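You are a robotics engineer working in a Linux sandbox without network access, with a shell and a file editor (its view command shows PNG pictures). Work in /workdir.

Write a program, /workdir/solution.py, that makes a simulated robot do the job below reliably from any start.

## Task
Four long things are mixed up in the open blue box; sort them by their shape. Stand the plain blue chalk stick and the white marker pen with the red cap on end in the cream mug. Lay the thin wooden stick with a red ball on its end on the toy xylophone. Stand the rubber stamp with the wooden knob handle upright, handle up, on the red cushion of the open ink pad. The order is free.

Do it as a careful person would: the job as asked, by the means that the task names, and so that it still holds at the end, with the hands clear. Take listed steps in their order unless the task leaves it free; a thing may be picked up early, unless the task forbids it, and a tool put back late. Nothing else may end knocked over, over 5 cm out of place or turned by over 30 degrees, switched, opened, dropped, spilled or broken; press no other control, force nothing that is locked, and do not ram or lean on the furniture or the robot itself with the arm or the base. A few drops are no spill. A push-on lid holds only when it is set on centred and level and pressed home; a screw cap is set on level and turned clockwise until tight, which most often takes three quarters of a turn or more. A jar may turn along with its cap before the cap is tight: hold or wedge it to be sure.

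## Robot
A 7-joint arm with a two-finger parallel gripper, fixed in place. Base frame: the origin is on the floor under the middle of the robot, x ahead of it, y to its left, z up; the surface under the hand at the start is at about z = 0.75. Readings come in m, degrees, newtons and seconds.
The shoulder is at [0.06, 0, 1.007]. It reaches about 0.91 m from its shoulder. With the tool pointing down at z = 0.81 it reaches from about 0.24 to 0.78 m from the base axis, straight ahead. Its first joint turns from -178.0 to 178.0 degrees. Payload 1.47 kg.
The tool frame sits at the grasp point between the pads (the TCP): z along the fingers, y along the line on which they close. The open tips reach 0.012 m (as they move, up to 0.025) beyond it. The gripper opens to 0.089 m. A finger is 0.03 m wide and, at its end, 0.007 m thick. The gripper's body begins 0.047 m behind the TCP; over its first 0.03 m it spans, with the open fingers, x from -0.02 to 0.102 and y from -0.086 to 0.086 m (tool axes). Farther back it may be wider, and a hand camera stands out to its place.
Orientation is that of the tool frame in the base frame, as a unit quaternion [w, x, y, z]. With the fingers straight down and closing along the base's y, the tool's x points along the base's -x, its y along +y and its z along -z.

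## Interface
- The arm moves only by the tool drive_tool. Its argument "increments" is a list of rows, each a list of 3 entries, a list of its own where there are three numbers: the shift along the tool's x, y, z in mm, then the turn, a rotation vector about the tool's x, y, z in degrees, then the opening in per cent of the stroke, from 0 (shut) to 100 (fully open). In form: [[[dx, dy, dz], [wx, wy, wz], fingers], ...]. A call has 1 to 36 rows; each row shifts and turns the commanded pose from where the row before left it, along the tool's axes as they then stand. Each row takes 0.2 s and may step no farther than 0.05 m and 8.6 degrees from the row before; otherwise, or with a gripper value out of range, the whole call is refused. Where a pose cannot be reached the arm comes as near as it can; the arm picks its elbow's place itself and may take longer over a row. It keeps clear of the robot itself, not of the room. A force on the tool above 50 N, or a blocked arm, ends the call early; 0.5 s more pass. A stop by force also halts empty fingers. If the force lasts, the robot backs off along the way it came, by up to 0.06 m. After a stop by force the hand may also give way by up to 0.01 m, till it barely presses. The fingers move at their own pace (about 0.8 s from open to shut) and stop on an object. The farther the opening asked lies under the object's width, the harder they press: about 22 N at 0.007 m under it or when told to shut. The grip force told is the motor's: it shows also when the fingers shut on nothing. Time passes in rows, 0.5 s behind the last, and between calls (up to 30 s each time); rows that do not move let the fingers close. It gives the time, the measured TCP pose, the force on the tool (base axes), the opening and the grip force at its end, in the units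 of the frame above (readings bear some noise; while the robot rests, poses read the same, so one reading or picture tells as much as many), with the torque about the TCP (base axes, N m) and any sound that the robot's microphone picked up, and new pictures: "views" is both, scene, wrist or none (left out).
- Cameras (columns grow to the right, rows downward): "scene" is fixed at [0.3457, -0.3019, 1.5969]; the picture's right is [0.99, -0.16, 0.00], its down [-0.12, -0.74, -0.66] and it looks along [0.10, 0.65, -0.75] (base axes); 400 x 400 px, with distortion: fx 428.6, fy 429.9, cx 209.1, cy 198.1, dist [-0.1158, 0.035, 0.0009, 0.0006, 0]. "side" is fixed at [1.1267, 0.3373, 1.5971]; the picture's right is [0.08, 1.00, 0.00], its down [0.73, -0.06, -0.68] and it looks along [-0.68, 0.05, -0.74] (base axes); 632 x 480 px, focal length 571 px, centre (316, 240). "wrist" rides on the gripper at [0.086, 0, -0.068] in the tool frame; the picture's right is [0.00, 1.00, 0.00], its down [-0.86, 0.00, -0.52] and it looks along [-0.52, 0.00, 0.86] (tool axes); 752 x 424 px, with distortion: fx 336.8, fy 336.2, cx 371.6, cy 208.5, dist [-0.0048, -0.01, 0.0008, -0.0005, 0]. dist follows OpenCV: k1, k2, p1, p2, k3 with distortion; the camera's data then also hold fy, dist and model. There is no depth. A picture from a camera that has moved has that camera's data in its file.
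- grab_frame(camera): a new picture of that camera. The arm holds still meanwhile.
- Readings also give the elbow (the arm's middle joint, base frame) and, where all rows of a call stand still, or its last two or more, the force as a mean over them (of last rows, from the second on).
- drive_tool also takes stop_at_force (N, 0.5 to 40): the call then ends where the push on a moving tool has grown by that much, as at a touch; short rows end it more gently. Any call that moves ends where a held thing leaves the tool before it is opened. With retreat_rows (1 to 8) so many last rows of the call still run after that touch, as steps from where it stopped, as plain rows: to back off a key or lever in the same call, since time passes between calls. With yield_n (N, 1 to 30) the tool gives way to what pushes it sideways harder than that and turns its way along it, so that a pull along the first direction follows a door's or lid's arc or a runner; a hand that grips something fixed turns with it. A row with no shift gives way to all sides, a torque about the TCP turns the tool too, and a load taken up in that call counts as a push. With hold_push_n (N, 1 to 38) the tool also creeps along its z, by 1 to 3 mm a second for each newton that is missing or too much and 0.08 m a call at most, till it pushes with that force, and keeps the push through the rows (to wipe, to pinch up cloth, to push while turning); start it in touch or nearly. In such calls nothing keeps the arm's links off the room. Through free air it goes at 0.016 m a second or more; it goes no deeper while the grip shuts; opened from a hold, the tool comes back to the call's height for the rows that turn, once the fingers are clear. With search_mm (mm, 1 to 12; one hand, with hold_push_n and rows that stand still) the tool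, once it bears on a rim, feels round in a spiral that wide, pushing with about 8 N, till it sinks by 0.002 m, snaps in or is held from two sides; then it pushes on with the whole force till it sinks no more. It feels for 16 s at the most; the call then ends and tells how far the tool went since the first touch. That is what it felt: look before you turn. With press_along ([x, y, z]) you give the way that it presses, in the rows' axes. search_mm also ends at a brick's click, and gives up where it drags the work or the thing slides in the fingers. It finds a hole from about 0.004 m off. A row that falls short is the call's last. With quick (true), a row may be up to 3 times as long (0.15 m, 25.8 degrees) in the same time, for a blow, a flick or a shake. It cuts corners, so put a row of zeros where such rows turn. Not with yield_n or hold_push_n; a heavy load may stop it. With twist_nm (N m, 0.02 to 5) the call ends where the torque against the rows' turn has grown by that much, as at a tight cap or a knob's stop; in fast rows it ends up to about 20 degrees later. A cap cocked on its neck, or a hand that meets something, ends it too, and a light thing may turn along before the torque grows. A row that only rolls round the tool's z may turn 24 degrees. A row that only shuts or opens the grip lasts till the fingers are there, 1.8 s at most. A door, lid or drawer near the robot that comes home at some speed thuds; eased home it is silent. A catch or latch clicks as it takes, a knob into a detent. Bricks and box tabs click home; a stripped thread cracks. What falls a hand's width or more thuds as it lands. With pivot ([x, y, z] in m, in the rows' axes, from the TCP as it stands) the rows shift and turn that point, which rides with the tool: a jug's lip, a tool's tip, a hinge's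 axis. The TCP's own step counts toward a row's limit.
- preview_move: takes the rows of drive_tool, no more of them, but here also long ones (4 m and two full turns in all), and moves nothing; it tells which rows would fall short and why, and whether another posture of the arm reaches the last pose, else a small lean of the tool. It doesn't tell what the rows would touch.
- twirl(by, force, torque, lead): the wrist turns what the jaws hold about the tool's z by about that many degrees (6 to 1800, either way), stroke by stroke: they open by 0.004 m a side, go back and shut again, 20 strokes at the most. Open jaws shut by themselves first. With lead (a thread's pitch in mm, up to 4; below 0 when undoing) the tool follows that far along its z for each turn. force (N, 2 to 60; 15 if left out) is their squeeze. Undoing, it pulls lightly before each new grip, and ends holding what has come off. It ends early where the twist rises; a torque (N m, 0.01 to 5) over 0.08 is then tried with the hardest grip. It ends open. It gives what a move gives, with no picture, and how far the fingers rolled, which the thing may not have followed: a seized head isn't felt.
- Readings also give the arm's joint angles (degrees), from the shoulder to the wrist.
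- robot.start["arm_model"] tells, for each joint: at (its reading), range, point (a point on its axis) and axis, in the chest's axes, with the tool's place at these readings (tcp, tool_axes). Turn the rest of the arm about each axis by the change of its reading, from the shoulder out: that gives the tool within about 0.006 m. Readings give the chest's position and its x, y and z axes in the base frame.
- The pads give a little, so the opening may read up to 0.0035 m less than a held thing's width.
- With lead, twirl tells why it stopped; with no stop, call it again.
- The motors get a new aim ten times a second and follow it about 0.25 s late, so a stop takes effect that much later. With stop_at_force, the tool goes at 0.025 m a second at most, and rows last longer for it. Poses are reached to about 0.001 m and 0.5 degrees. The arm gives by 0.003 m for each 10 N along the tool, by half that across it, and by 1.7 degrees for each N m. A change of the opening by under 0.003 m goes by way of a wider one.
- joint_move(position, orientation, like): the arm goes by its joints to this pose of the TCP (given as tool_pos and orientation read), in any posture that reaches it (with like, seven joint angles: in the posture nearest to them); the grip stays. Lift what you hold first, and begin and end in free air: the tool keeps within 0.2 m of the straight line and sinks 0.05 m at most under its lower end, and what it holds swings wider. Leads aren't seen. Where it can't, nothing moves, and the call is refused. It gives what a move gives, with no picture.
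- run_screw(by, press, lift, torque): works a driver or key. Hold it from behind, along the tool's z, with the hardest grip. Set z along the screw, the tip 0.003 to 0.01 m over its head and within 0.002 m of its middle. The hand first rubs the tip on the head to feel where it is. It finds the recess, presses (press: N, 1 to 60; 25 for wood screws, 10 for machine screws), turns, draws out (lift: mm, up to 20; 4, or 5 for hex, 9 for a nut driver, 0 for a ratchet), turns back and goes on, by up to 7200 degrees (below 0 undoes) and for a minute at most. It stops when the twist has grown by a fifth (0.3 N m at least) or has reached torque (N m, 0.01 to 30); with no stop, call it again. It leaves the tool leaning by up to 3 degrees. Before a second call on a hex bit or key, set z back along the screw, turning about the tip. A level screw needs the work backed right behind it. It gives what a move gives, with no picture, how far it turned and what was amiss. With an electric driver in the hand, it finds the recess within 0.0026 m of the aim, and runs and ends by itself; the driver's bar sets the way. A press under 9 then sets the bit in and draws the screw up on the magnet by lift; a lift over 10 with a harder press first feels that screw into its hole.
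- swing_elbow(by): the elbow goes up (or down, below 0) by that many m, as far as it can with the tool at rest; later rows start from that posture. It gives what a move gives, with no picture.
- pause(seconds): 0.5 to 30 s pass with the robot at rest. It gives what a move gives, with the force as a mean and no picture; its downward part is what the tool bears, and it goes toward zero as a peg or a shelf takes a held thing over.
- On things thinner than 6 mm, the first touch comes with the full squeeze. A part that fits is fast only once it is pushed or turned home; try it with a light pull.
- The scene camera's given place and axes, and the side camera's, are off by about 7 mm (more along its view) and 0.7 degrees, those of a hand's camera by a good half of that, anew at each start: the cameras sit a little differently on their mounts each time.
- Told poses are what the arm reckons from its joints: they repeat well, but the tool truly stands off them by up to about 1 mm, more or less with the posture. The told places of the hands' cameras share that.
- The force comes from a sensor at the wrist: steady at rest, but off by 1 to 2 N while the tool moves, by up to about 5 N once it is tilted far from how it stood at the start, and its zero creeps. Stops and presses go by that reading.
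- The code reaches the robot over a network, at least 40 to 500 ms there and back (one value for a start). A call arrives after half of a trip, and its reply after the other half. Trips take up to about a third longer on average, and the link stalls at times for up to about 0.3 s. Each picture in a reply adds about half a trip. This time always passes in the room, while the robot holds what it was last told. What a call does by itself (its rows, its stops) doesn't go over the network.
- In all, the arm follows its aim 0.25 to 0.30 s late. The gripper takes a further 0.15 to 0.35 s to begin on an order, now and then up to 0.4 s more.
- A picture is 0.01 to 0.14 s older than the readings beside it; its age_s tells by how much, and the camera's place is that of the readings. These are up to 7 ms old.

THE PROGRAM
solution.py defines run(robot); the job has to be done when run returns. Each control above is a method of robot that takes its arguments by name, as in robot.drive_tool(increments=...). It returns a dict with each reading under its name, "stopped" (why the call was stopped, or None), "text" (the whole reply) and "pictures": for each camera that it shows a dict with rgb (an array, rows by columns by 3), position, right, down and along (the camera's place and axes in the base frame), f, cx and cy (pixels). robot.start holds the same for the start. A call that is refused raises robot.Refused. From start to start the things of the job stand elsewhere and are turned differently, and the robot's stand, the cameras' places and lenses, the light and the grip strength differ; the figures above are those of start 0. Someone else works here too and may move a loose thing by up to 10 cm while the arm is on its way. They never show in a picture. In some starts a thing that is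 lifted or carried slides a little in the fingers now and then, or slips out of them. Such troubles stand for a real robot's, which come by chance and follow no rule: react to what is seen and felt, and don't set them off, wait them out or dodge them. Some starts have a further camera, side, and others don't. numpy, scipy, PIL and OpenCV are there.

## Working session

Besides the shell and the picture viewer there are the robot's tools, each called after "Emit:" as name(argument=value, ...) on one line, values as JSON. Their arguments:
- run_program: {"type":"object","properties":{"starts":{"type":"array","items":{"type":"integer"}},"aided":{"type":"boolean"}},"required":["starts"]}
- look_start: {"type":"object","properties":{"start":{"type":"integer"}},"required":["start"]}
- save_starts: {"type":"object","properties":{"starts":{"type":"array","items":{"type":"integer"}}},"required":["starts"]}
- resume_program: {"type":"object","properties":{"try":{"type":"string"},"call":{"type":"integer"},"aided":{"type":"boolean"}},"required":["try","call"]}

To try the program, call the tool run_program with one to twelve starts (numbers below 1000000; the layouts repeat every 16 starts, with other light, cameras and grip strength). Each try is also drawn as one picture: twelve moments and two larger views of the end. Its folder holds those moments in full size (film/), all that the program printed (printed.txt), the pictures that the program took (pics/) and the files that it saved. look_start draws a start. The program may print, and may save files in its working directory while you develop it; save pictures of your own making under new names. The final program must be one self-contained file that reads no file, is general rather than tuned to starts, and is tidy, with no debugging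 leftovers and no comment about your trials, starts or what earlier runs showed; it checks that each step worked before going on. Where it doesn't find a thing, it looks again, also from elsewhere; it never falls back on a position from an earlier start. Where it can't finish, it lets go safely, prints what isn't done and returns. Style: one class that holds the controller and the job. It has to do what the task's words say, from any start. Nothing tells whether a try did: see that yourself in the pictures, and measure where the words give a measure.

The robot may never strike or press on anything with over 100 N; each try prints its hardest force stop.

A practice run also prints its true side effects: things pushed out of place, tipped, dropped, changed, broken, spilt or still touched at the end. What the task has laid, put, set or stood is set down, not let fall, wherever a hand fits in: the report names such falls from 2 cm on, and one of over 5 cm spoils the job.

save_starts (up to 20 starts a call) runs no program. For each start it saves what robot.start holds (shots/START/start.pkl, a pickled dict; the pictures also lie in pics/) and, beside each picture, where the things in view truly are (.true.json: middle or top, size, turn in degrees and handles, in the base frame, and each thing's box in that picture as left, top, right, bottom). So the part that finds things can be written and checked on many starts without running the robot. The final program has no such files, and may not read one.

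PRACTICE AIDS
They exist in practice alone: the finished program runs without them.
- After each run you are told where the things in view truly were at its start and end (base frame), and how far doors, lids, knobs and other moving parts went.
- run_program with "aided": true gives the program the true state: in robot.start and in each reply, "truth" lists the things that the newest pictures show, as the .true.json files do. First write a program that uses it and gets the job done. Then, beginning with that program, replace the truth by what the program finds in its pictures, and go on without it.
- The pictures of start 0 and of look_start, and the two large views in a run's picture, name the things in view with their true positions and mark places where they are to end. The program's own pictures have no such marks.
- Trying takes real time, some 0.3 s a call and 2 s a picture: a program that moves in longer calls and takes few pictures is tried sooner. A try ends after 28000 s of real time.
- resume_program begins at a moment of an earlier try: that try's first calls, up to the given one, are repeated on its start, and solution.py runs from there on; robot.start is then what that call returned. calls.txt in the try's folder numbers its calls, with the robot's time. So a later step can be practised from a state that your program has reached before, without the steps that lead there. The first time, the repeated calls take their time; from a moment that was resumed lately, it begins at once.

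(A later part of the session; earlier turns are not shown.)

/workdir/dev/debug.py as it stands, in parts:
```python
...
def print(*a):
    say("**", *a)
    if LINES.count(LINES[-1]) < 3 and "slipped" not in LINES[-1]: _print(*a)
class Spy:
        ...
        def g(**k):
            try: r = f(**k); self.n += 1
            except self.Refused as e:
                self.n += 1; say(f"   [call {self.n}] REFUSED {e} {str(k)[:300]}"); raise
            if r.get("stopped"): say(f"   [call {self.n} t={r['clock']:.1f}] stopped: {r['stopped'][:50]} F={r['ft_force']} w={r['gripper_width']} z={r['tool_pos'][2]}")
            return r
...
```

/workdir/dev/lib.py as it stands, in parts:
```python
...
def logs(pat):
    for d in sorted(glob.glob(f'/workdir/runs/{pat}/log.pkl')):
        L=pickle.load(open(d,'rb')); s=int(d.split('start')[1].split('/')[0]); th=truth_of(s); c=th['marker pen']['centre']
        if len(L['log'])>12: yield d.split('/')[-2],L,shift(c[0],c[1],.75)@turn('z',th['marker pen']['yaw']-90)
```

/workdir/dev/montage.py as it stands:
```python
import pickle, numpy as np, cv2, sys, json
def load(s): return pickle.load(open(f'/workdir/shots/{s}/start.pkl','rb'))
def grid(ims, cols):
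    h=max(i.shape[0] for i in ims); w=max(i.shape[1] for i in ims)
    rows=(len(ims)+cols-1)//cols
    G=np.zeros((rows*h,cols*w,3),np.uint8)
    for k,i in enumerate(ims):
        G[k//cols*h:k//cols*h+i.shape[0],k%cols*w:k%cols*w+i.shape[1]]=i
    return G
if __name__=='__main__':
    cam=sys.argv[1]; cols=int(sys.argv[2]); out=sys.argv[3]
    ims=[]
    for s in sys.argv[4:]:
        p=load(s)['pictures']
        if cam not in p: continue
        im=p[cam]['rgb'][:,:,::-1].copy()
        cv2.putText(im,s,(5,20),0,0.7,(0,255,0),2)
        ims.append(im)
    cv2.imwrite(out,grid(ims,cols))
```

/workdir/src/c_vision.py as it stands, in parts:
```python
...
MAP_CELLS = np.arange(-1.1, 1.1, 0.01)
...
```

```bash
cd /workdir; cat src/f_job.py
```

```text
# ----------------------------------------------------------------- the job

SURE = {"blue box": 0.5, "mug": 0.36, "ink pad": 0.42, "xylophone": 0.55,
        "chalk": 0.52, "stamp": 0.55, "mallet": 0.55, "marker": 0.45}   # the least score of a true sighting
PLAIN = 0.72        # a score that leaves no doubt
ROUNDS, ATTEMPTS = 4, 5   # how often the things are gone through, and each is tried in a round
SIDES = ((-0.02, 0.07), (-0.02, -0.07))   # where the camera stands off a thing for a pair of views


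class Sorter:
    """Sorts the four long things out of the blue box. A step that fails raises RuntimeError."""

    def __init__(self, robot):
        self.robot, self.reading = robot, robot.start
        self.arm = make_arm(robot.start["arm_model"], np.array(robot.start["chest position"]))
        picture = robot.start["pictures"]["wrist"]
        self.white = table_white(picture["rgb"])
        self.mount = invert(self.tool) @ told_pose(picture)
        self.opening = STROKE
        self.poses = {}      # by name, where each thing was last seen
        self.traces = {}     # by name, where to begin looking for a thing that is lost
        self.clutter = None
        self.load = None     # the thing in the fingers
        self.held = None     # its pose in the tool frame
        self.width = None    # its width between the fingers
        self.origin = None   # the tool's pose where it was taken
        self.setbacks = {item.name: 0 for item in LONG_THINGS}

    # ---- moving

    @property
    def tool(self):
        pose = shift(*self.reading["tool_pos"])
        pose[:3, :3] = Rotation.from_quat(np.roll(self.reading["orientation"], -1)).as_matrix()
        return pose

    def still_row(self):
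        return [[0, 0, 0], [0, 0, 0], 100 * self.opening / STROKE]

    def drive(self, poses, **options):
        """Moves the tool through poses, or till it is stopped."""
        before = np.r_[self.tool[None], poses[:-1]]
        rows = [[(1000 * step[:3, 3]).tolist(), np.degrees(turning(np.eye(4), step)).tolist(), self.still_row()[2]]
                for step in invert(before) @ poses] + [self.still_row()]
        for first in range(0, len(rows), 36):
            self.reading = self.robot.drive_tool(increments=rows[first:first + 36], **options)
            if self.reading["stopped"]:
                break
        self.check_grip()

    def check_arrival(self):
        if self.reading["stopped"]:
            raise RuntimeError(f"a move has ended early: {self.reading['stopped']}")

    def move(self, poses, **options):
        """Moves the tool through poses, all the way."""
        self.drive(poses, **options)
        self.check_arrival()

    def set_fingers(self, opening):
        self.opening = min(opening, STROKE)
        self.reading = self.robot.drive_tool(increments=[self.still_row()] * 3)

    def check_grip(self):
        if self.load and self.reading["gripper_width"] < 0.5 * self.width:
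            item, self.load = self.load, None
            self.lose(item, np.r_[self.tool[:2, 3], TABLE])
            raise RuntimeError(f"the {item.name} has slipped out")

    def extent(self):
        """The corners of the hand and its load, in the tool frame."""
        bodies = finger_bodies(0.0) + finger_bodies(STROKE) + hand_bodies(STROKE)
        return np.concatenate(bodies + ([carry(self.held, self.load.points)] if self.load else []))

    def above(self, tool):
        """The tool pose raised till the hand and its load pass over everything."""
        tops = [carry(self.poses[item.name], item.points)[:, 2].max() for item in self.standing()]
        clear = max(tops + [TABLE + 0.1]) + (0.03 if self.load else 0.02)
        return shift(z=max(0.0, clear - carry(tool, self.extent())[:, 2].min())) @ tool

    def rise(self):
        goal = self.above(self.tool)
        if apart(self.tool, goal)[0] > 0.005:
            self.move(between(self.tool, goal, 0.012))

    def travel(self, tool):
        """Goes over everything to a tool pose, or to the free air straight above it."""
        self.rise()
        self.swing(self.above(tool))

    def swing(self, goal, splits=3):
        """Goes by the joints, elbow up; by way of a roomier pose where the hand would dip, stray or come too near."""
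        joints, cost = postures(self.arm, goal[None])
        if not np.isfinite(cost[0]):
            raise RuntimeError("a place is out of reach")
        way = forward(self.arm, np.linspace(self.reading["joint angles"], joints[0], 11))[0]
        dip = max(self.above(pose)[2, 3] - pose[2, 3] for pose in way)
        stray = np.linalg.norm(way[5, :3, 3] - (way[0] + way[-1])[:3, 3] / 2)
        near = from_column(self.arm, way)
        if splits and (dip > 0.008 or stray > 0.12 or near.min() < min(near[0], near[-1], 0.17) - 0.01):
            outward = turn("z", heading(way[5, :3, 3] - self.arm.shoulder))[:3, 0]
            self.swing(shift(*(max(0, 0.2 - near[5]) * outward + dip / 2 * UP)) @ self.above(way[5]), splits - 1)
            self.swing(goal, splits - 1)
            return
        orientation = np.roll(Rotation.from_matrix(goal[:3, :3]).as_quat(), 1)
        self.reading = self.robot.joint_move(position=goal[:3, 3].tolist(), orientation=orientation.tolist(),
                                             like=joints[0].tolist())
        self.check_grip()
        self.check_arrival()

    # ---- looking

    def look(self):
        """A picture from the hand's camera, without the fingers."""
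        self.reading = self.robot.drive_tool(increments=[self.still_row()], views="wrist")
        self.check_grip()
        picture = self.reading["pictures"]["wrist"]
        self.white = table_white(picture["rgb"], self.white)
        view = make_view(picture, self.white, self.tool @ self.mount)
        view.tool = self.tool
        return masked(view, [carry(self.tool, body) for body in finger_bodies(self.reading["gripper_width"])])

    def viewpoint(self, target, distance, offset=(0, 0), yaw=0):
        """A tool pose from which the camera faces a target from above, as nearly as the arm allows, or None.

        offset shifts the camera outward and to the left; yaw turns the picture."""
        bearing = heading(target - self.arm.shoulder)
        frame = shift(*target) @ turn("z", bearing)
        roll, pitch, spin = (grid.ravel() for grid in np.meshgrid(
            np.arange(-30, 31, 7.5), np.arange(-60, 31, 7.5), np.arange(-90, 91, 30.0)))
        cameras = (frame @ turn("x", roll) @ turn("y", pitch) @ turn("z", spin - 90) @ turn("x", 180)
                   @ shift(z=-distance))
        aside = np.copysign(22, -offset[1]) if self.load else 0   # past the load, which fills the middle
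        tools = cameras @ turn("y", aside) @ invert(self.mount)
        miss = np.linalg.norm((invert(frame) @ cameras)[:, :2, 3] - offset, axis=1)
        cost = (miss / 0.06) ** 2 + ((spin - yaw) / 60) ** 2
        some = np.argsort(cost)[:500]
        joints, awkward = postures(self.arm, tools[some])
        cost = cost[some] + awkward + np.abs(joints - self.reading["joint angles"]).max(1) / 300
        return tools[some[cost.argmin()]] if np.isfinite(cost.min()) and abs(bearing) < 120 else None

    def look_at(self, target, distance, offsets=SIDES, yaws=(0, 0, 0)):
        """Views of a target from those of some viewpoints that the arm can reach."""
        views = []
        for offset, yaw in zip(offsets, yaws):
            tool = self.viewpoint(target, distance, offset, yaw)
            if tool is not None:
                with suppress(self.robot.Refused):
                    self.travel(tool)
                    views.append(self.look())
        return views

    # ---- knowing where things are

    def standing(self):
        """The things whose places are known."""
        return [item for item in HOLDERS + LONG_THINGS if item.name in self.poses]

    def bodies(self, item):
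        return [carry(self.poses[item.name], body) for body in item.bodies]

    def middle(self, item):
        return carry(self.poses[item.name], item.middle[None])[0]

    def mouth(self, holder, height):
        """The space above the opening of the box or the mug; what is inside is seen through it."""
        opening = self.bodies(holder)[1] * [1, 1, 0] + (TABLE + holder.length) * UP
        return np.r_[opening, opening + height * UP]

    def holder_of(self, item):
        """The holder that a thing is in or on, if any."""
        return next((holder for holder in self.standing() if holder.name not in HOMES and item.name in HOMES
                     and over(self.bodies(holder)[0], self.middle(item))), None)

    def contents(self, holder):
        return [item for item in self.standing() if self.holder_of(item) is holder]

    def lose(self, item, trace):
        self.poses.pop(item.name, None)
        self.traces[item.name] = trace

    def note(self, item, pose):
        """Notes where a thing is. What is in a holder has gone along if that was moved."""
        if item.name in self.poses:
            old, alike = self.poses[item.name], pose @ turn("z", np.arange(0, 360, item.turns))
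            pose = alike[apart(old, alike)[1].argmin()]
            for content in self.contents(item) if apart(old, pose)[0] > 0.008 else ():
                self.poses[content.name] = pose @ invert(old) @ self.poses[content.name]
        self.poses[item.name] = pose

    def unhidden(self, view, item, holder, place=None):
        """What is left of a view for seeing a thing in or on a holder (None: on the table), at a place if known."""
        def off(point):
            return np.linalg.norm((point - view.pose[:3, 3])[:2])

        others = [other for other in self.standing() if other is not item and other is not holder
                  and (other.name in HOMES or (holder is None and item.name in HOMES))
                  and (holder is not MUG or other.length > item.length)
                  and (place is None or off(self.middle(other)) < off(place) + 0.03)]
        hidden = [body for other in others for body in self.bodies(other)]
        if self.load:
            hidden += [carry(view.tool @ self.held, body) for body in self.load.bodies]
        within = [self.mouth(holder, 0.06)] if holder is BOX or holder is MUG else None
        return masked(view, hidden, within, TABLE + MUG.length if holder is MUG else 0.0)

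    def views_of(self, views, item):
        """What is left of views for seeing a thing where it is thought to be."""
        return [self.unhidden(view, item, self.holder_of(item), self.middle(item)) for view in views]

    def in_sight(self, views, item):
        return likeness(self.views_of(views, item), item.parts, self.poses[item.name])[1] > 0.45

    def grounds(self, views, item, allowed):
        """What a thing may rest on: the holder (None: the table), the views of it, the places and the level."""
        for holder in self.standing() if item.name in HOMES else ():
            if holder.name not in HOMES and (holder is not MUG or HOMES[item.name] is MUG):
                yield (holder, [self.unhidden(view, item, holder) for view in views],
                       lambda spots, body=self.bodies(holder)[0]: allowed(spots) & over(body, spots, 0.02),
                       TABLE + surface_height(holder))
        yield None, [self.unhidden(view, item, None) for view in views], allowed, TABLE

    def best_sighting(self, views, item, allowed):
        """Searches views for a thing: at rest, else leaning or on top of something."""
        grounds = list(self.grounds(views, item, allowed))
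        found = [entry for _, shown, places, level in grounds
                 for entry in search(shown, item, places, level, item.rests)]
        if item.name in self.poses:
            found.append(sighting(self.views_of(views, item), item, self.poses[item.name]))
        if item.name in HOMES and best_of(found)[1] < PLAIN and len(views) > 1:
            for holder, shown, places, level in grounds:
                odd = search(shown, item, places, level, item.leans, ANY_WAY, keep=1)
                for rise in (0.012, 0.025, 0.045, 0.09) if holder is None else (0.012,):
                    odd += search(shown, item, places, level + rise, item.rests, ANY_WAY, keep=1)
                found += [(pose, score - 0.08) for pose, score in odd]
        return best_of(found)

    def find(self, views, item, allowed):
        """Notes where views show a thing; tells whether they do."""
        pose, score = self.best_sighting(views, item, allowed)
        if score > SURE[item.name]:
            self.note(item, pose)
        return score > SURE[item.name]

    def confirm(self, view, item, patience):
        """Refines a thing's place from close by. False if it isn't there or seems more likely to be elsewhere."""
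        pose, score = sighting(self.views_of([view], item), item, self.poses[item.name], WITHOUT_TURNING)
        rival = self.best_sighting([view], item, around(self.middle(item), 0.15))[1]
        if score < 0.14 / patience or rival > score + 0.15 * patience:
            return False
        self.poses[item.name] = pose
        return True

    def update(self, views, target, sought):
        """Brings up to date the other things that views of a target show well."""
        for item in self.standing():
            if item is not sought and np.linalg.norm(self.middle(item) - target) < 0.16 and self.in_sight(views, item):
                self.find(views, item, around(self.middle(item), 0.15))

    def inspect(self, item, target):
        """Looks closely for a thing near a target, and once more if it is well off it. Tells whether it is there."""
        for _ in range(3):
            views = self.look_at(target, 0.3)
            if not views:
                break
            self.update(views, target, item)
            if not self.find(views, item, around(target, 0.2)):
                break
            if around(target, 0.05)(self.middle(item)[None, :2]):
                return True
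            target = self.middle(item)
        return False

    def locate(self, item):
        """Notes where a thing is now. Looks where it was, then from higher up and ever farther around."""
        trace = self.middle(item) if item.name in self.poses else self.traces[item.name]
        if self.inspect(item, trace):
            return
        rings = lathe((0, 0.22), sides=5), lathe((0, 0.45), sides=7)
        for target in trace + np.concatenate([np.zeros((1, 3)), *rings]):
            views = self.look_at(target, 0.45, ((0.04, 0.1), (-0.1, -0.1)))
            if views and self.find(views, item, around(target, 0.4)) and self.inspect(item, self.middle(item)):
                return
        self.lose(item, trace)
        raise RuntimeError(f"the {item.name} is not to be seen")

    def survey(self):
        """Finds the box, from views of it the camera's true mount, and then everything else."""
        picture = self.robot.start["pictures"]["scene"]
        scene = make_view(picture, table_white(picture["rgb"]), told_pose(picture))
        guess = best_of(search([scene], BOX, around(self.arm.shoulder, 0.9), TABLE, BOX.rests))[0]
        self.traces[BOX.name] = np.r_[(self.tool if guess is None else guess)[:2, 3], TABLE + 0.05]
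        self.locate(BOX)
        box = self.middle(BOX)
        wide = [view for angle, reach in ((28, 0.58), (0, 0.62), (-28, 0.58), (-10, 0.35)) for view in
                self.look_at(turn("z", heading(box) + angle)[:3, 0] * reach + TABLE * UP, 0.58, [(0, 0)])]
        close = self.look_at(box, 0.33, ((-0.04, 0.04), (-0.06, 0), (-0.04, -0.04)), (-80, 0, 80))
        correction, self.poses[BOX.name] = fit_camera(wide + close, BOX.parts, self.poses[BOX.name])
        self.mount = self.mount @ correction
        self.clutter = clutter_heights(wide + close)
        for item in HOLDERS[1:] + LONG_THINGS:
            self.traces[item.name] = box
            self.find(close if item.name in HOMES else wide, item, around(box, 0.2 if item.name in HOMES else 0.8))

    # ---- handling

    def check_hold(self, view):
        """Notes how a load for the narrow mug sits in the fingers now. For the others, touch will do."""
        if HOMES[self.load.name] is MUG:
            points = carry(self.tool @ self.held, self.load.points)
            for holder in (BOX, MUG):
                if holder.name in self.poses and over(self.bodies(holder)[0],
                                                      points[points[:, 2] < TABLE + holder.length]).any():
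                    view = masked(view, within=[self.mouth(holder, 0.15)])
            self.held = fit_in_hand(view, self.load, self.held)

    def world(self, item):
        """The planner's picture of everything but one thing."""
        others = [other for other in self.standing() if other is not item]
        return make_world(self.arm, {other.name: self.poses[other.name] for other in others},
                          [body for other in others for body in self.bodies(other)], self.clutter)

    def descend(self, item, aim, watched, heights):
        """Comes down in steps to heights above the tool pose that aim gives, with a look before each."""
        planned = aim()
        self.travel(planned)
        for height in heights:
            view = self.look()
            if height == heights[0] and not self.in_sight([view], watched):
                self.locate(watched)
                self.travel(planned)
                view = self.look()
            if self.load:
                self.check_hold(view)
            if self.in_sight([view], watched) and not self.confirm(view, watched, 1 + self.setbacks[item.name] / 3):
                raise RuntimeError(f"the {watched.name} has moved")
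            distance, angle = apart(planned, aim())
            if distance > 0.008 or angle > 8:
                raise RuntimeError(f"the way to the {watched.name} has changed")
            level = shift(z=self.tool[2, 3] - aim()[2, 3]) @ aim()
            self.move(np.r_[between(self.tool, level, 0.004), between(level, shift(z=height) @ aim(), 0.005)],
                      stop_at_force=6)

    def take(self, item):
        """Lifts a thing out with a hold that serves to put it away. False if there is no such hold."""
        world = self.world(item)
        holds = grasps(world, item, self.poses[item.name])
        failures = self.setbacks[item.name]   # after each, the choice is a little different
        holds.costs += np.random.default_rng(failures).uniform(0, min(0.2 * failures, 2), len(holds.costs))
        move = plan(world, item, holds)
        if not move:
            return False
        grip, width = invert(self.poses[item.name]) @ holds.tools[move[0]], holds.widths[move[0]]
        self.set_fingers(holds.openings[move[0]])
        self.descend(item, lambda: self.poses[item.name] @ grip, item, (0.04, 0.0))
        self.set_fingers(0.0)
        if not -0.005 < self.reading["gripper_width"] - width < 0.004:
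            raise RuntimeError(f"the fingers have missed the {item.name}")
        self.load, self.held, self.width, self.origin = item, holds.held[move[0]], width, self.tool
        del self.poses[item.name]
        self.rise()
        self.check_hold(self.look())
        return True

    def drag(self, item):
        """Draws a thing that cannot be taken out into the open, with the tips of the shut fingers."""
        self.setbacks[item.name] += 1
        random = np.random.default_rng(self.setbacks[item.name])
        stroke = drag_stroke(self.world(item), item, self.poses[item.name], random)
        if stroke is None:
            raise RuntimeError(f"the {item.name} cannot be got at")
        touch = invert(self.poses[item.name]) @ stroke[0]
        self.set_fingers(0.0)
        self.descend(item, lambda: self.poses[item.name] @ touch, item, (0.012,))
        self.drive(between(self.tool, shift(z=-0.02) @ self.tool, 0.001), stop_at_force=3)
        if not self.reading["stopped"]:
            raise RuntimeError(f"the fingers have missed the {item.name}")
        self.move(between(self.tool, stroke[1] @ invert(stroke[0]) @ self.tool, 0.002), hold_push_n=4)

    def set_down(self):
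        """Lowers the load to its goal, or to a stage on the way there, till it touches, and lets go."""
        item = self.load
        hold = SimpleNamespace(held=self.held[None], widths=np.array([self.width]), costs=np.zeros(1))
        move = plan(self.world(item), item, hold)
        if not move:
            raise RuntimeError(f"there is no clear way to set the {item.name} down")
        holder = HOMES[item.name] if move[2] else BOX
        place = invert(self.poses[holder.name]) @ move[1]

        def aim():
            return self.poses[holder.name] @ place @ invert(self.held)

        self.descend(item, aim, holder, (0.06, 0.025))
        self.drive(between(self.tool, shift(z=-0.012) @ aim(), 0.001), stop_at_force=3)
        touched = self.reading["stopped"]
        self.check_hold(self.look())
        if not touched or apart(self.tool, aim())[0] > (0.015 if holder is MUG else 0.03):
            raise RuntimeError(f"the {item.name} has not come to rest where it should")
        self.poses[item.name] = self.poses[holder.name] @ place
        self.load = None
        self.set_fingers(self.width + RELEASE_GAP)

    def deliver(self, item):
        """Sets the load down; where that fails, it looks for the place anew and tries again."""
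        for again in (False, True, True):
            with self.trying(item):
                if again:
                    self.locate(HOMES[item.name])
                self.set_down()
            if not self.load:
                break

    def withdraw(self):
        """Takes the hand up into free air, empty and open. A load is put back where it was taken."""
        if self.load:
            self.travel(self.origin)
            self.drive(between(self.tool, self.origin, 0.002), stop_at_force=3)
            self.lose(self.load, self.origin[:3, 3])
            self.load = None
        if self.opening == 0 and self.reading["gripper_width"] > 0.002:
            self.set_fingers(self.reading["gripper_width"] + RELEASE_GAP)
        self.rise()
        if self.opening < STROKE:
            self.set_fingers(STROKE)

    def at_home(self, item):
        """Whether a thing was last seen as the task wants it."""
        if item.name not in self.poses or self.holder_of(item) is not HOMES[item.name]:
            return False
        pose, surface = self.poses[item.name], self.bodies(HOMES[item.name])[1]
        if abs(carry(pose, item.points)[:, 2].min() - surface[0, 2]) > 0.015:
            return False
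        if item is STAMP:
            return pose[2, 2] > 0.98 and over(surface, carry(pose, item.bodies[0]), 0.001).all()
        if item is MALLET:
            return abs(pose[2, 2]) < 0.2 and over(surface, carry(pose, np.outer((0.08, 0.125), UP))).all()
        return abs(pose[2, 2]) > 0.75

    @contextmanager
    def trying(self, item=None):
        """Tells of a step that fails, counts it against a thing, and goes on behind it."""
        try:
            yield
        except (RuntimeError, self.robot.Refused) as setback:
            print(f"setback: {setback}")
            if item:
                self.setbacks[item.name] += 1

    def sort(self, item, may_drag):
        """Brings one thing to its place, starting over where a step fails. True if it was there already."""
        for attempt in range(ATTEMPTS):
            with self.trying(item):
                self.withdraw()
                self.locate(item)
                if self.at_home(item):
                    return attempt == 0
                self.locate(HOMES[item.name])
                if self.take(item):
                    self.deliver(item)
                elif may_drag:
                    self.drag(item)
                else:
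                    break
        return False

    def run(self):
        """Sorts all four things, round after round till one finds nothing left to do."""
        for round_number in range(ROUNDS):
            with self.trying():
                if self.clutter is None:
                    self.survey()
                if all([self.sort(item, round_number > 0) for item in LONG_THINGS]):
                    break
        with self.trying():
            self.withdraw()
        undone = [item.name for item in LONG_THINGS if not self.at_home(item)]
        print(f"not done: {', '.join(undone)}" if undone else "all four things are in their places")


def run(robot):
    Sorter(robot).run()
```

```bash
cd /workdir/dev; cat debug.py lib.py t16.py t5.py ev2.sh ed.py sv.py
```

```text
# ======== development only ========
import pickle, time, traceback
np.set_printoptions(precision=4, suppress=True, linewidth=200)
TRUE_NAMES = {"chalk": "chalk stick", "stamp": "rubber stamp", "marker": "marker pen", "mallet": "xylophone mallet",
              "blue box": "gift box", "mug": "mug", "ink pad": "ink pad", "xylophone": "toy xylophone"}
LOG, LINES = [], []
_print = print
def say(*a): LINES.append(" ".join(map(str, a)))
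def print(*a):
    say("**", *a)
    if LINES.count(LINES[-1]) < 3 and "slipped" not in LINES[-1]: _print(*a)
class Spy:
    def __init__(self, robot):
        self._r = robot; self.start = robot.start; self.Refused = robot.Refused; self.n = 0
    def __getattr__(self, name):
        f = getattr(self._r, name)
        def g(**k):
            try: r = f(**k); self.n += 1
            except self.Refused as e:
                self.n += 1; say(f"   [call {self.n}] REFUSED {e} {str(k)[:300]}"); raise
            if r.get("stopped"): say(f"   [call {self.n} t={r['clock']:.1f}] stopped: {r['stopped'][:50]} F={r['ft_force']} w={r['gripper_width']} z={r['tool_pos'][2]}")
            return r
        return g
class Debug(Sorter):
    last_truth = []; seen = {}
    def err(self, item, pose):
        t = next((t for t in self.last_truth if t["name"] == TRUE_NAMES[item.name]), None)
        if not t: return ""
        m = carry(pose, item.middle[None])[0] + (0.0035 * UP if item is MALLET else 0)
        if item is PAD: return f"err {1e3*(pose[:2,3]-t['top'][:2]).round(4)}" if 'top' in t else ""
        if item is MUG:
            a = np.radians(t['yaw']); c = np.array(t['centre'][:2]) - 0.0185*np.array([np.cos(a), np.sin(a)]) if 'centre' in t else np.array(t['top'][:2])
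            return f"err {1e3*(pose[:2,3]-c).round(4)}"
        return f"err {1e3*(m-t['centre']).round(4)} tilt {t.get('tilt')}" if 'centre' in t else ""
    def look(self):
        v = super().look(); v.number = len(LOG)
        self.last_truth = self.reading.get("truth") or []
        if isinstance(self.last_truth, dict): self.last_truth = self.last_truth.get("things", [])
        self.last_truth = [t for t in self.last_truth if t["name"] != "gift box" or BOX.name not in self.poses or np.linalg.norm(self.middle(BOX) - t.get("centre", 0)) < 0.15]
        for t in self.last_truth:
            if t["name"].startswith(("nail", "rice")) or (t["name"] == "gift box" and BOX.name not in self.poses): continue
            c = np.array(t.get('centre', t.get('top', [0, 0, 0]))); k = t['name'], 'centre' in t
            if k in self.seen and np.linalg.norm(c - self.seen[k][0]) > 0.006 and t['name'] not in self.seen[k][2] | {self.load and TRUE_NAMES[self.load.name]}:
                say(f"  TRUTH {t['name']} moved {1e3*(c-self.seen[k][0]).round(3)} between v{self.seen[k][1]} and v{v.number}")
            self.seen[k] = c, v.number, set()
        for e in self.seen.values(): e[2].add(self.load and TRUE_NAMES[self.load.name])
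        LOG.append(dict(picture=self.reading["pictures"]["wrist"], tool=self.tool, mount=self.mount, white=self.white, width=self.reading["gripper_width"],
                        poses=dict(self.poses), load=self.load and self.load.name, held=self.held, truth=self.last_truth, call=self.robot.n, clock=self.reading["clock"],
                        force=self.reading["ft_force"], moment=self.reading["moment"]))
        return v
    def mark(self):
        LOG[-1].update(after=dict(self.poses), held_after=self.held)
    def score(self, views, item):
        return "%.2f/%.2f" % likeness(self.views_of(views, item), item.parts, self.poses[item.name])
    def confirm(self, view, item, patience):
        before = self.poses[item.name]; ok = super().confirm(view, item, patience); self.mark()
        d = apart(before, self.poses[item.name])
        say(f"  confirm {item.name} v{view.number} {ok} {self.score([view], item)} moved {1e3*d[0]:.1f}mm {d[1]:.1f}deg {self.err(item, self.poses[item.name])}")
        return ok
    def find(self, views, item, *a):
        t0 = time.process_time(); ok = super().find(views, item, *a); self.mark()
        say(f"  find {item.name} v{[v.number for v in views]} {ok} {time.process_time()-t0:.1f}s", f"{self.score(views, item)} {self.middle(item).round(3)} up {self.poses[item.name][2,2]:.2f} {self.err(item, self.poses[item.name])}" if ok else "")
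        return ok
    def check_hold(self, view):
        before = self.held; super().check_hold(view); self.mark(); d = apart(before @ shift(*self.load.middle), self.held @ shift(*self.load.middle))
        t = next((t for t in self.last_truth if t["name"] == TRUE_NAMES[self.load.name]), None)
        say(f"  hold {self.load.name} v{view.number} moved {1e3*d[0]:.1f}mm {d[1]:.1f}deg w={self.reading['gripper_width']} {self.err(self.load, self.tool @ self.held)}")
        if t and 'centre' in t:
            off = t['centre'] - carry(self.tool @ self.held, self.load.middle[None])[0] - (0.0035 * UP if self.load is MALLET else 0)
            if np.linalg.norm(off) > 0.004:
                say(f"  SLID {self.load.name} v{view.number} base {1e3*off.round(4)} tool {1e3*(off@self.tool[:3,:3]).round(4)} tilt {t['tilt']} up {(self.tool@self.held)[2,2]:.2f}")
                if CHEAT: self.held = invert(self.tool) @ shift(*off) @ self.tool @ self.held
    def travel(self, tool):
        super().travel(tool); q = postures(self.arm, self.tool[None])[0][0]; d = np.abs(q - self.reading["joint angles"]).max()
        e = apart(self.tool, self.above(tool))
        if d > 12 or e[0] > 0.003 or e[1] > 1: say(f"  travel: off {1e3*e[0]:.1f}mm {e[1]:.1f}deg joints {self.reading['joint angles']} planned {q.round()}")
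    def take(self, item):
        say(f"take {item.name} call {self.robot.n} t={self.reading['clock']:.0f}"); r = super().take(item)
        if not r: say('** x: no plan')
        return r
    def drag(self, item):
        say(f'** x: drag {item.name} call {self.robot.n}'); super().drag(item)
    def set_down(self):
        say(f"set {self.load.name} call {self.robot.n} t={self.reading['clock']:.0f} lean {np.degrees(np.arccos(-self.tool[2,2])):.0f} w={self.reading['gripper_width']} grip={self.reading['gripper_force']}"); super().set_down()
    dropped = set()
    def deliver(self, item):
        if MISCHIEF and item.name not in self.dropped:
            self.dropped.add(item.name); rng = np.random.default_rng(int(1e4 * sum(self.robot.start["tool_pos"])) + len(self.dropped) + 7 * MISCHIEF); kind = rng.choice(3, p=PLACES)
            here = carry(self.tool @ self.held, item.middle[None])[0]; box = self.poses[BOX.name]
            to = [here, carry(box, np.array([[rng.uniform(-.1, .1), rng.uniform(-.05, .05), 0]]))[0], here + rng.uniform(.4, .8) * (self.middle(HOMES[item.name]) - here)][kind]
            if kind:
                try: self.travel(shift(to[0], to[1]) @ turn("z", rng.uniform(-50, 50)) @ shift(-here[0], -here[1]) @ self.tool)
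                except RuntimeError as e: say(e)
            say(f"** x: DROP {item.name} kind {kind} call {self.robot.n}")
            self.set_fingers(self.width + 0.006); self.set_fingers(0.0); self.check_grip()
        super().deliver(item)
CHEAT, MISCHIEF, PLACES = False, __VERBOSE__, (.35, .35, .3)
def run(robot):
    s = Debug(Spy(robot))
    try: s.run()
    except Exception: print(traceback.format_exc(limit=-4))
    print("end t", s.reading["clock"], "calls", s.robot.n, "pics", len(LOG), "cpu", round(time.process_time()))
    for e in LOG: e["picture"] = {**e["picture"], "rgb": cv2.imencode(".png", e["picture"]["rgb"])[1]}
    pickle.dump(dict(log=LOG, clutter=s.clutter, start={k: v for k, v in robot.start.items() if k != "pictures"}), open("log.pkl", "wb"))
    open("log.txt", "w").write("\n".join(LINES) + "\n")
import sys,glob,json,pickle,time
sys.path.insert(0,'/workdir/dev')
from montage import grid,load
for f in sorted(glob.glob('/workdir/src/[a-f]_*.py')): exec(compile(open(f).read(),f,'exec'))
np.set_printoptions(precision=4,suppress=True,linewidth=200)
def tool_of(r):
    q=r['orientation']; T=shift(*r['tool_pos']); T[:3,:3]=Rotation.from_quat([*q[1:],q[0]]).as_matrix(); return T
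def truth_of(s):
    th={}
    for c in ['scene','wrist','side']:
        for t in json.load(open(f'/workdir/shots/{s%16}/pics/000_{c}.true.json'))['things']: th[t['name']]=t
    return th
def tobgr(v,k=200): return np.clip(v.image[:,:,::-1]*k,0,255).astype(np.uint8).copy()
def draw(v,items,k=1,im=None):
    if im is None: im=cv2.resize(tobgr(v),None,fx=k,fy=k,interpolation=cv2.INTER_CUBIC)
    for parts,pose in items:
        for p,pts,n in outline(v,parts,pose):
            for u in project(v,pts): cv2.circle(im,tuple(np.round((u+.5)*k-.5).astype(int).tolist()),0 if k<3 else 1,(0,255,0),-1)
    return im
M0=np.eye(4); M0[:3,:3]=Rotation.from_matrix(np.c_[[0,1,0],[-.856,0,-.517],[-.517,0,.856]]).as_matrix(); M0[:3,3]=[.0864,0,-.0672]
def dataset(pat='/workdir/runs/00[34]_*/data.pkl'):
    BOXP=[part('navy',cuboid((-.1365,.1365),(-.0865,.0865),(0,.097)))]
    for d in sorted(glob.glob(pat)):
        s=int(d.split('start')[1].split('/')[0]); D=pickle.load(open(d,'rb')); th=truth_of(s); w=None; V=[]
        for t,r in D:
            w=table_white(r['pictures']['wrist']['rgb'],w); v=make_view(r['pictures']['wrist'],w); v.tag=t; V.append(v)
            v.pose=tool_of(r)@M0; v.tool=tool_of(r)
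            v.clear=masked(v,[carry(v.tool,cuboid((-.015,.015),(sg*.0444,sg*.053),(-.03,.012))) for sg in(1,-1)]+[carry(v.tool,cuboid((-.015,.015),(sg*.0444,sg*.08),(-.05,-.025))) for sg in(1,-1)],margin=14).clear
        c=th['marker pen']['centre']; T=shift(c[0],c[1],.75)@turn('z',th['marker pen']['yaw']-90)
        C,P=fit_camera([v for v in V if v.tag in('box','survey')],BOXP,T)
        for v in V: v.pose=v.tool@M0@C
        yield s,V,th,T,C,P
def mugc(th):
    t=th['mug']
    if 'top' in t: return np.array(t['top'][:2])
    a=np.radians(t['yaw']); return np.array(t['centre'][:2])-0.0185*np.array([np.cos(a),np.sin(a)])
def padc(th):
    t=th['ink pad']
    if 'top' in t: return np.array(t['top'][:2])
    a=np.radians(t['yaw']-90); return np.array(t['centre'][:2])+0.0365*np.array([np.cos(a),np.sin(a)])
def rectify(v,T,ex,ey,res):
    X,Y=np.meshgrid(np.arange(-ex,ex,res),np.arange(ey,-ey,-res))
    uv=project(v,carry(T,np.c_[X.ravel(),Y.ravel(),0*X.ravel()])).reshape(*X.shape,2).astype(np.float32)
    return cv2.remap(tobgr(v),uv,None,cv2.INTER_CUBIC)
def ticks(im,ex,ey,res):
    for x in np.arange(-round(ex*100),round(ex*100)+1):
        u=int((x/100+ex)/res); cv2.line(im,(u,0),(u,14 if x%5==0 else 6),(0,255,0)); cv2.line(im,(u,im.shape[0]//2-3),(u,im.shape[0]//2+3),(0,255,0))
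    for y in np.arange(-round(ey*100),round(ey*100)+1):
        u=int((ey-y/100)/res); cv2.line(im,(0,u),(14 if y%5==0 else 6,u),(0,255,0)); cv2.line(im,(im.shape[1]//2-3,u),(im.shape[1]//2+3,u),(0,255,0))
    return im
ITEMS={i.name:i for i in HOLDERS+LONG_THINGS}
def loadlog(run):
    d=glob.glob(f'/workdir/runs/{run}/log.pkl') or sorted(glob.glob(f'/workdir/runs/{run}*/log.pkl'))
    return pickle.load(open(d[-1],'rb'))
def view_of(L,n,mount=None):
    e=L['log'][n]; pic={**e['picture'],'rgb':cv2.imdecode(e['picture']['rgb'],1)}
    if mount is None: mount=L['log'][-1]['mount']
    v=make_view(pic,e['white'],e['tool']@mount); v.tool=e['tool']; v.number=n; v.e=e; v.raw=pic['rgb']
    return masked(v,[carry(e['tool'],b) for b in finger_bodies(e['width'])])
TRUE_NAMES = {"chalk": "chalk stick", "stamp": "rubber stamp", "marker": "marker pen", "mallet": "xylophone mallet",
              "blue box": "gift box", "mug": "mug", "ink pad": "ink pad", "xylophone": "toy xylophone"}
def true_poses(L,n,box):
    """true poses of things at plain rest, from the newest truth at or before view n (and after, for holders)"""
    P={BOX.name:box}; e=L['log'][n]
    for it in HOLDERS[1:]+LONG_THINGS:
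        t=next((t for t in e['truth'] if t['name']==TRUE_NAMES[it.name]),None)
        if not t or it.name==e['load']: continue
        if it is MUG: P[it.name]=shift(*mugc({'mug':t}),.75)
        elif it is PAD: P[it.name]=shift(*padc({'ink pad':t}),.75)@turn('z',t['yaw'])
        elif it is XYLOPHONE: P[it.name]=shift(*t['centre'][:2],.75)@turn('z',t['yaw']+90)
        else:
            lo,hi=t['foot_top_z']; r=it.rests[0]
            if it is MARKER and hi-lo>.13: r=it.rests[1]
            elif it is MARKER and hi-lo>.03 or it is MALLET and hi-lo>.035 or it in(CHALK,STAMP) and t['tilt']>3: continue
            z=t['centre'][2]-carry(r,it.middle[None])[0,2]-(.0035 if it is MALLET else 0)
            z=min((.75,.754,.757,.764,.79),key=lambda l:abs(l-z))
            P[it.name]=shift(*t['centre'][:2],z)@turn('z',t['yaw'])@shift(*-carry(r,it.middle[None])[0,:2])@r
    return P
def sorter(P,e=None):
    S=Sorter.__new__(Sorter); S.poses=dict(P); S.load=e and e['load'] and ITEMS[e['load']]; S.held=e and e['held']; return S
def logs(pat):
    for d in sorted(glob.glob(f'/workdir/runs/{pat}/log.pkl')):
        L=pickle.load(open(d,'rb')); s=int(d.split('start')[1].split('/')[0]); th=truth_of(s); c=th['marker pen']['centre']
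        if len(L['log'])>12: yield d.split('/')[-2],L,shift(c[0],c[1],.75)@turn('z',th['marker pen']['yaw']-90)
# planner coverage for things that lie anywhere in the box
from t5 import *
from multiprocessing import Pool
def scenario(k,name,rest):
    rng=np.random.default_rng(k); arm,P=poses_of(k%16); it=ITEMS[name]
    for o in LONG_THINGS:
        if o is it or (ALONE and not(it is MARKER and o is CHALK)) or (not ALONE and LONG_THINGS.index(o) if False else False): pass
    order=[o.name for o in LONG_THINGS]
    for o in LONG_THINGS:
        if o is not it and (ALONE or order.index(o.name)<order.index(name)):
            w=world_for(arm,P,o); G,c=goals(w,o); P[o.name]=G[c.argmin()]
            if o is MARKER and it is CHALK: P[o.name]=P[BOX.name]@shift(0,2,0)if False else P[o.name]
    if it is CHALK and ALONE: P['marker']=P['mallet']@shift(0,0,.015)
    w=world_for(arm,P,it); r=it.rests[rest]; pts=skin(it.bodies,.004)
    while 1:
        x,y,a=rng.uniform(-.13,.13),rng.uniform(-.08,.08),rng.uniform(0,360)
        T=shift(x,y,.004)@turn('z',a)@shift(*-carry(r,it.middle[None])[0,:2])@r
        if (np.abs(carry(T,it.points)[:,:2])<[.1335,.0835]).all():
            Q=carry(P[BOX.name]@T,pts)
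            if not any(over(carry(P[o.name],b),Q).any() for o in LONG_THINGS if o is not it for b in o.bodies): break
    P[name]=P[BOX.name]@T; return arm,P,(x,y,a)
def one(arg):
    k,name,rest=arg; arm,P,g=scenario(k,name,rest); it=ITEMS[name]; t0=time.time(); w=world_for(arm,P,it)
    for n in range(1,5):
        H=grasps(w,it,P[name])
        if not len(H.costs): return name,rest,'nograsp',g,time.time()-t0
        try: r=plan(w,it,H)
        except RuntimeError: r=None
        if r is None: return name,rest,'noplan',g,time.time()-t0
        P[name]=r[1]
        if r[2]: return name,rest,str(n),g,time.time()-t0
    return name,rest,'loop',g,time.time()-t0
import os,collections
ALONE=int(os.environ.get('ALONE',1))
if __name__=='__main__':
    N=int(sys.argv[1]); cases=[(c.split(':')[0],int(c.split(':')[1])) for c in sys.argv[2:]]
    R=Pool(2).map(one,[(k,n,r) for n,r in cases for k in range(N)],1); pickle.dump(R,open('/tmp/R16.pkl','wb'))
    for n,r in cases:
        g=[x for x in R if x[:2]==(n,r)]; print(n,r,dict(sorted(collections.Counter(x[2] for x in g).items())),f"t {np.mean([x[4] for x in g]):.1f} max {max(x[4] for x in g):.1f}")
from lib import *
def poses_of(s):
    th=truth_of(s); st=load(s); arm=make_arm(st['arm_model'],np.array(st['chest position']))
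    c=th['marker pen']['centre']; box=shift(c[0],c[1],.75)@turn('z',th['marker pen']['yaw']-90)
    pad=shift(*padc(th),.75)@turn('z',th['ink pad']['yaw']); t=th['toy xylophone']; xy=shift(*t['centre'][:2],.75)@turn('z',t['yaw']+90)
    P={BOX.name:box,PAD.name:pad,XYLOPHONE.name:xy,MUG.name:shift(*mugc(th),.75)}
    for it,n in [(CHALK,'chalk stick'),(STAMP,'rubber stamp'),(MARKER,'marker pen'),(MALLET,'xylophone mallet')]:
        t=th[n]; r=it.rests[0]; P[it.name]=shift(*t['centre'][:2],.754)@turn('z',t['yaw'])@shift(*-carry(r,it.middle[None])[0,:2])@r
    return arm,P
def world_for(arm,P,it):
    return make_world(arm,P,[carry(P[o.name],b) for o in HOLDERS+LONG_THINGS if o is not it for b in o.bodies],np.full((220,220),.75))
def desc(w,T):
    q,c=postures(w.arm,T[None]); return f'lean {np.degrees(np.arccos(-T[2,2])):.0f} up {T[2,0]:+.1f} q {q[0].round().astype(int)} {c[0]:.1f}'
if __name__=='__main__':
  for s in map(int,sys.argv[1:]):
    arm,P=poses_of(s)
    for it in LONG_THINGS:
      for k in range(3):
        t0=time.time(); w=world_for(arm,P,it); H=grasps(w,it,P[it.name]); t1=time.time()
        try: i,T,final=plan(w,it,H)
        except TypeError as e: print(s,it.name,'NO PLAN'); break
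        print(s,it.name,f'{H.costs[i]:.1f} op {H.openings[i]:.3f} at {invert(H.held[i])[2,3]:.3f}',desc(w,H.tools[i]),'->',desc(w,T@invert(H.held[i])),f'{t1-t0:.1f}+{time.time()-t1:.1f}s')
        P[it.name]=T
        if final: break
#!/bin/bash
# the story of a run
for d in "$@"; do for r in /workdir/runs/$d; do echo "== $r"; python3 - $r/log.txt <<'P' | cut -c1-${W:-135} | sed -n "${S:-1},$((${S:-1}+${N:-40}))p"
import sys,re
L=open(sys.argv[1]).read().split('\n'); out=[]
for i,l in enumerate(L):
    if l.startswith('take') or 'x: drag' in l and 0:
        it=l.split()[1]; f=next((x for x in L[i::-1] if x.startswith(f'  find {it}')),''); out.append('T '+l.split()[3]+' '+re.sub(r' True \S+s','',f[7:]))
    elif l.startswith('set'): out.append('  '+' '.join(l.split()[:4]))
    elif re.search(r'\*\* |TRUTH|REFUSED|travel:',l) and 'slipped' not in l or 'SLID' in l and 'SLID' not in ''.join(L[i-4:i]): out.append('  '+l.strip().replace('setback: ',''))
print('\n'.join(out))
P
done; done
def edit(p,*pairs):
    p='/workdir/'+p; s=open(p).read()
    for a,b in pairs:
        assert s.count(a)==1,(p,a,s.count(a)); s=s.replace(a,b)
    open(p,'w').write(s)
def swap(p,a,b,new):
    """replace from a up to (not including) b"""
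    p='/workdir/'+p; s=open(p).read(); i=s.index(a); j=s.index(b,i+1) if b else len(s)
    open(p,'w').write(s[:i]+new+s[j:])
# sv.py cols run:n,n,n run:n ... : logged views with the believed outlines
from lib import *
ims=[]
for arg in sys.argv[2:]:
  run,ns=arg.split(':'); L=loadlog(run)
  for n in ns.split(','):
    n=int(n); v=view_of(L,n); e=v.e; P=e.get('after',e['poses']); items=[(ITEMS[k].parts,p) for k,p in P.items() if k!=e['load']]
    if e['load']: items.append((ITEMS[e['load']].parts,e['tool']@e['held']))
    im=draw(v,items)
    cv2.putText(im,f'{run[4:]} {n}',(8,24),0,.7,(0,255,255),2); ims.append(im)
cv2.imwrite('/workdir/dev/v.png',cv2.resize(grid(ims,int(sys.argv[1])),None,fx=.75,fy=.75,interpolation=cv2.INTER_AREA))
```

View /workdir/start0/pics/000_side.png

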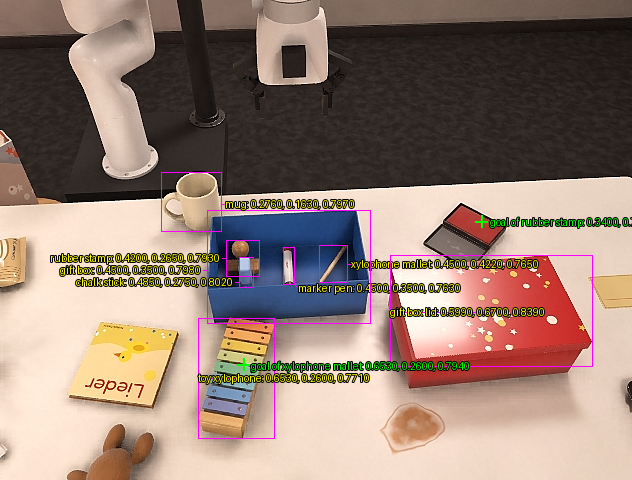

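```bash
cd /workdir; rm -rf dev/old/src4; cp -r src dev/old/src4; ls runs | tr '\n' ' ' | cut -c1-1500; cat > dev/t17.py <<'E'
from lib import *
ims=[];seen=set()
for name,L,box in list(logs('01[3456]_*'))[::-1]:
    s=int(name.split('start')[1])%16
    if s in seen: continue
    seen.add(s); c=L['clutter']; im=cv2.applyColorMap(np.clip((c-.75)*2550,0,255).astype(np.uint8),cv2.COLORMAP_VIRIDIS)
    room=.01*cv2.distanceTransform((c<=.75).astype(np.uint8),cv2.DIST_L2,5); g=np.dstack(np.meshgrid(MAP_CELLS,MAP_CELLS,indexing='ij'))
    ease=np.minimum(room,.14)-.3*abs(np.linalg.norm(g-[.06,0],axis=2)-.45)-.08*np.linalg.norm(g-box[:2,3],axis=2)
    i,j=np.unravel_index(ease.argmax(),ease.shape); cv2.circle(im,(int(j),int(i)),2,(0,0,255),-1); cv2.circle(im,(110,116),2,(255,0,0),-1)
    print(s,g[i,j].round(2),room[i,j].round(3),box[:2,3].round(2))
    im=cv2.resize(im[100:210,20:200],None,fx=2,fy=2,interpolation=0); cv2.putText(im,str(s),(5,20),0,.6,(0,0,0),2); ims.append(im)
cv2.imwrite('v.png',grid(ims,4))
E
cd dev; python3 t17.py
```

```text
002_start0 003_start0 003_start3 004_start10 004_start12 004_start13 004_start2 004_start5 004_start6 004_start7 004_start8 007_start0 008_start0 009_start0 010_start0 010_start1 010_start2 010_start3 011_start2 011_start4 011_start5 011_start9 012_start0 012_start1 012_start10 012_start6 012_start7 012_start8 013_start11 014_start0 014_start11 014_start14 014_start15 014_start7 014_start8 015_start7 015_start8 016_start17 016_start18 016_start19 016_start20 
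4 [0.47 0.04] 0.118 [0.5 0.3]
3 [ 0.32 -0.3 ] 0.142 [ 0.57 -0.14]
2 [0.29 0.38] 0.072 [0.45 0.25]
1 [0.44 0.02] 0.14 [0.5 0.3]
8 [0.4  0.02] 0.136 [0.45 0.3 ]
7 [0.45 0.03] 0.13 [0.5 0.3]
15 [0.43 0.05] 0.11 [0.45 0.3 ]
14 [0.28 0.39] 0.08 [0.45 0.35]
11 [0.47 0.04] 0.118 [0.5 0.3]
0 [0.42 0.09] 0.12 [0.45 0.35]
```

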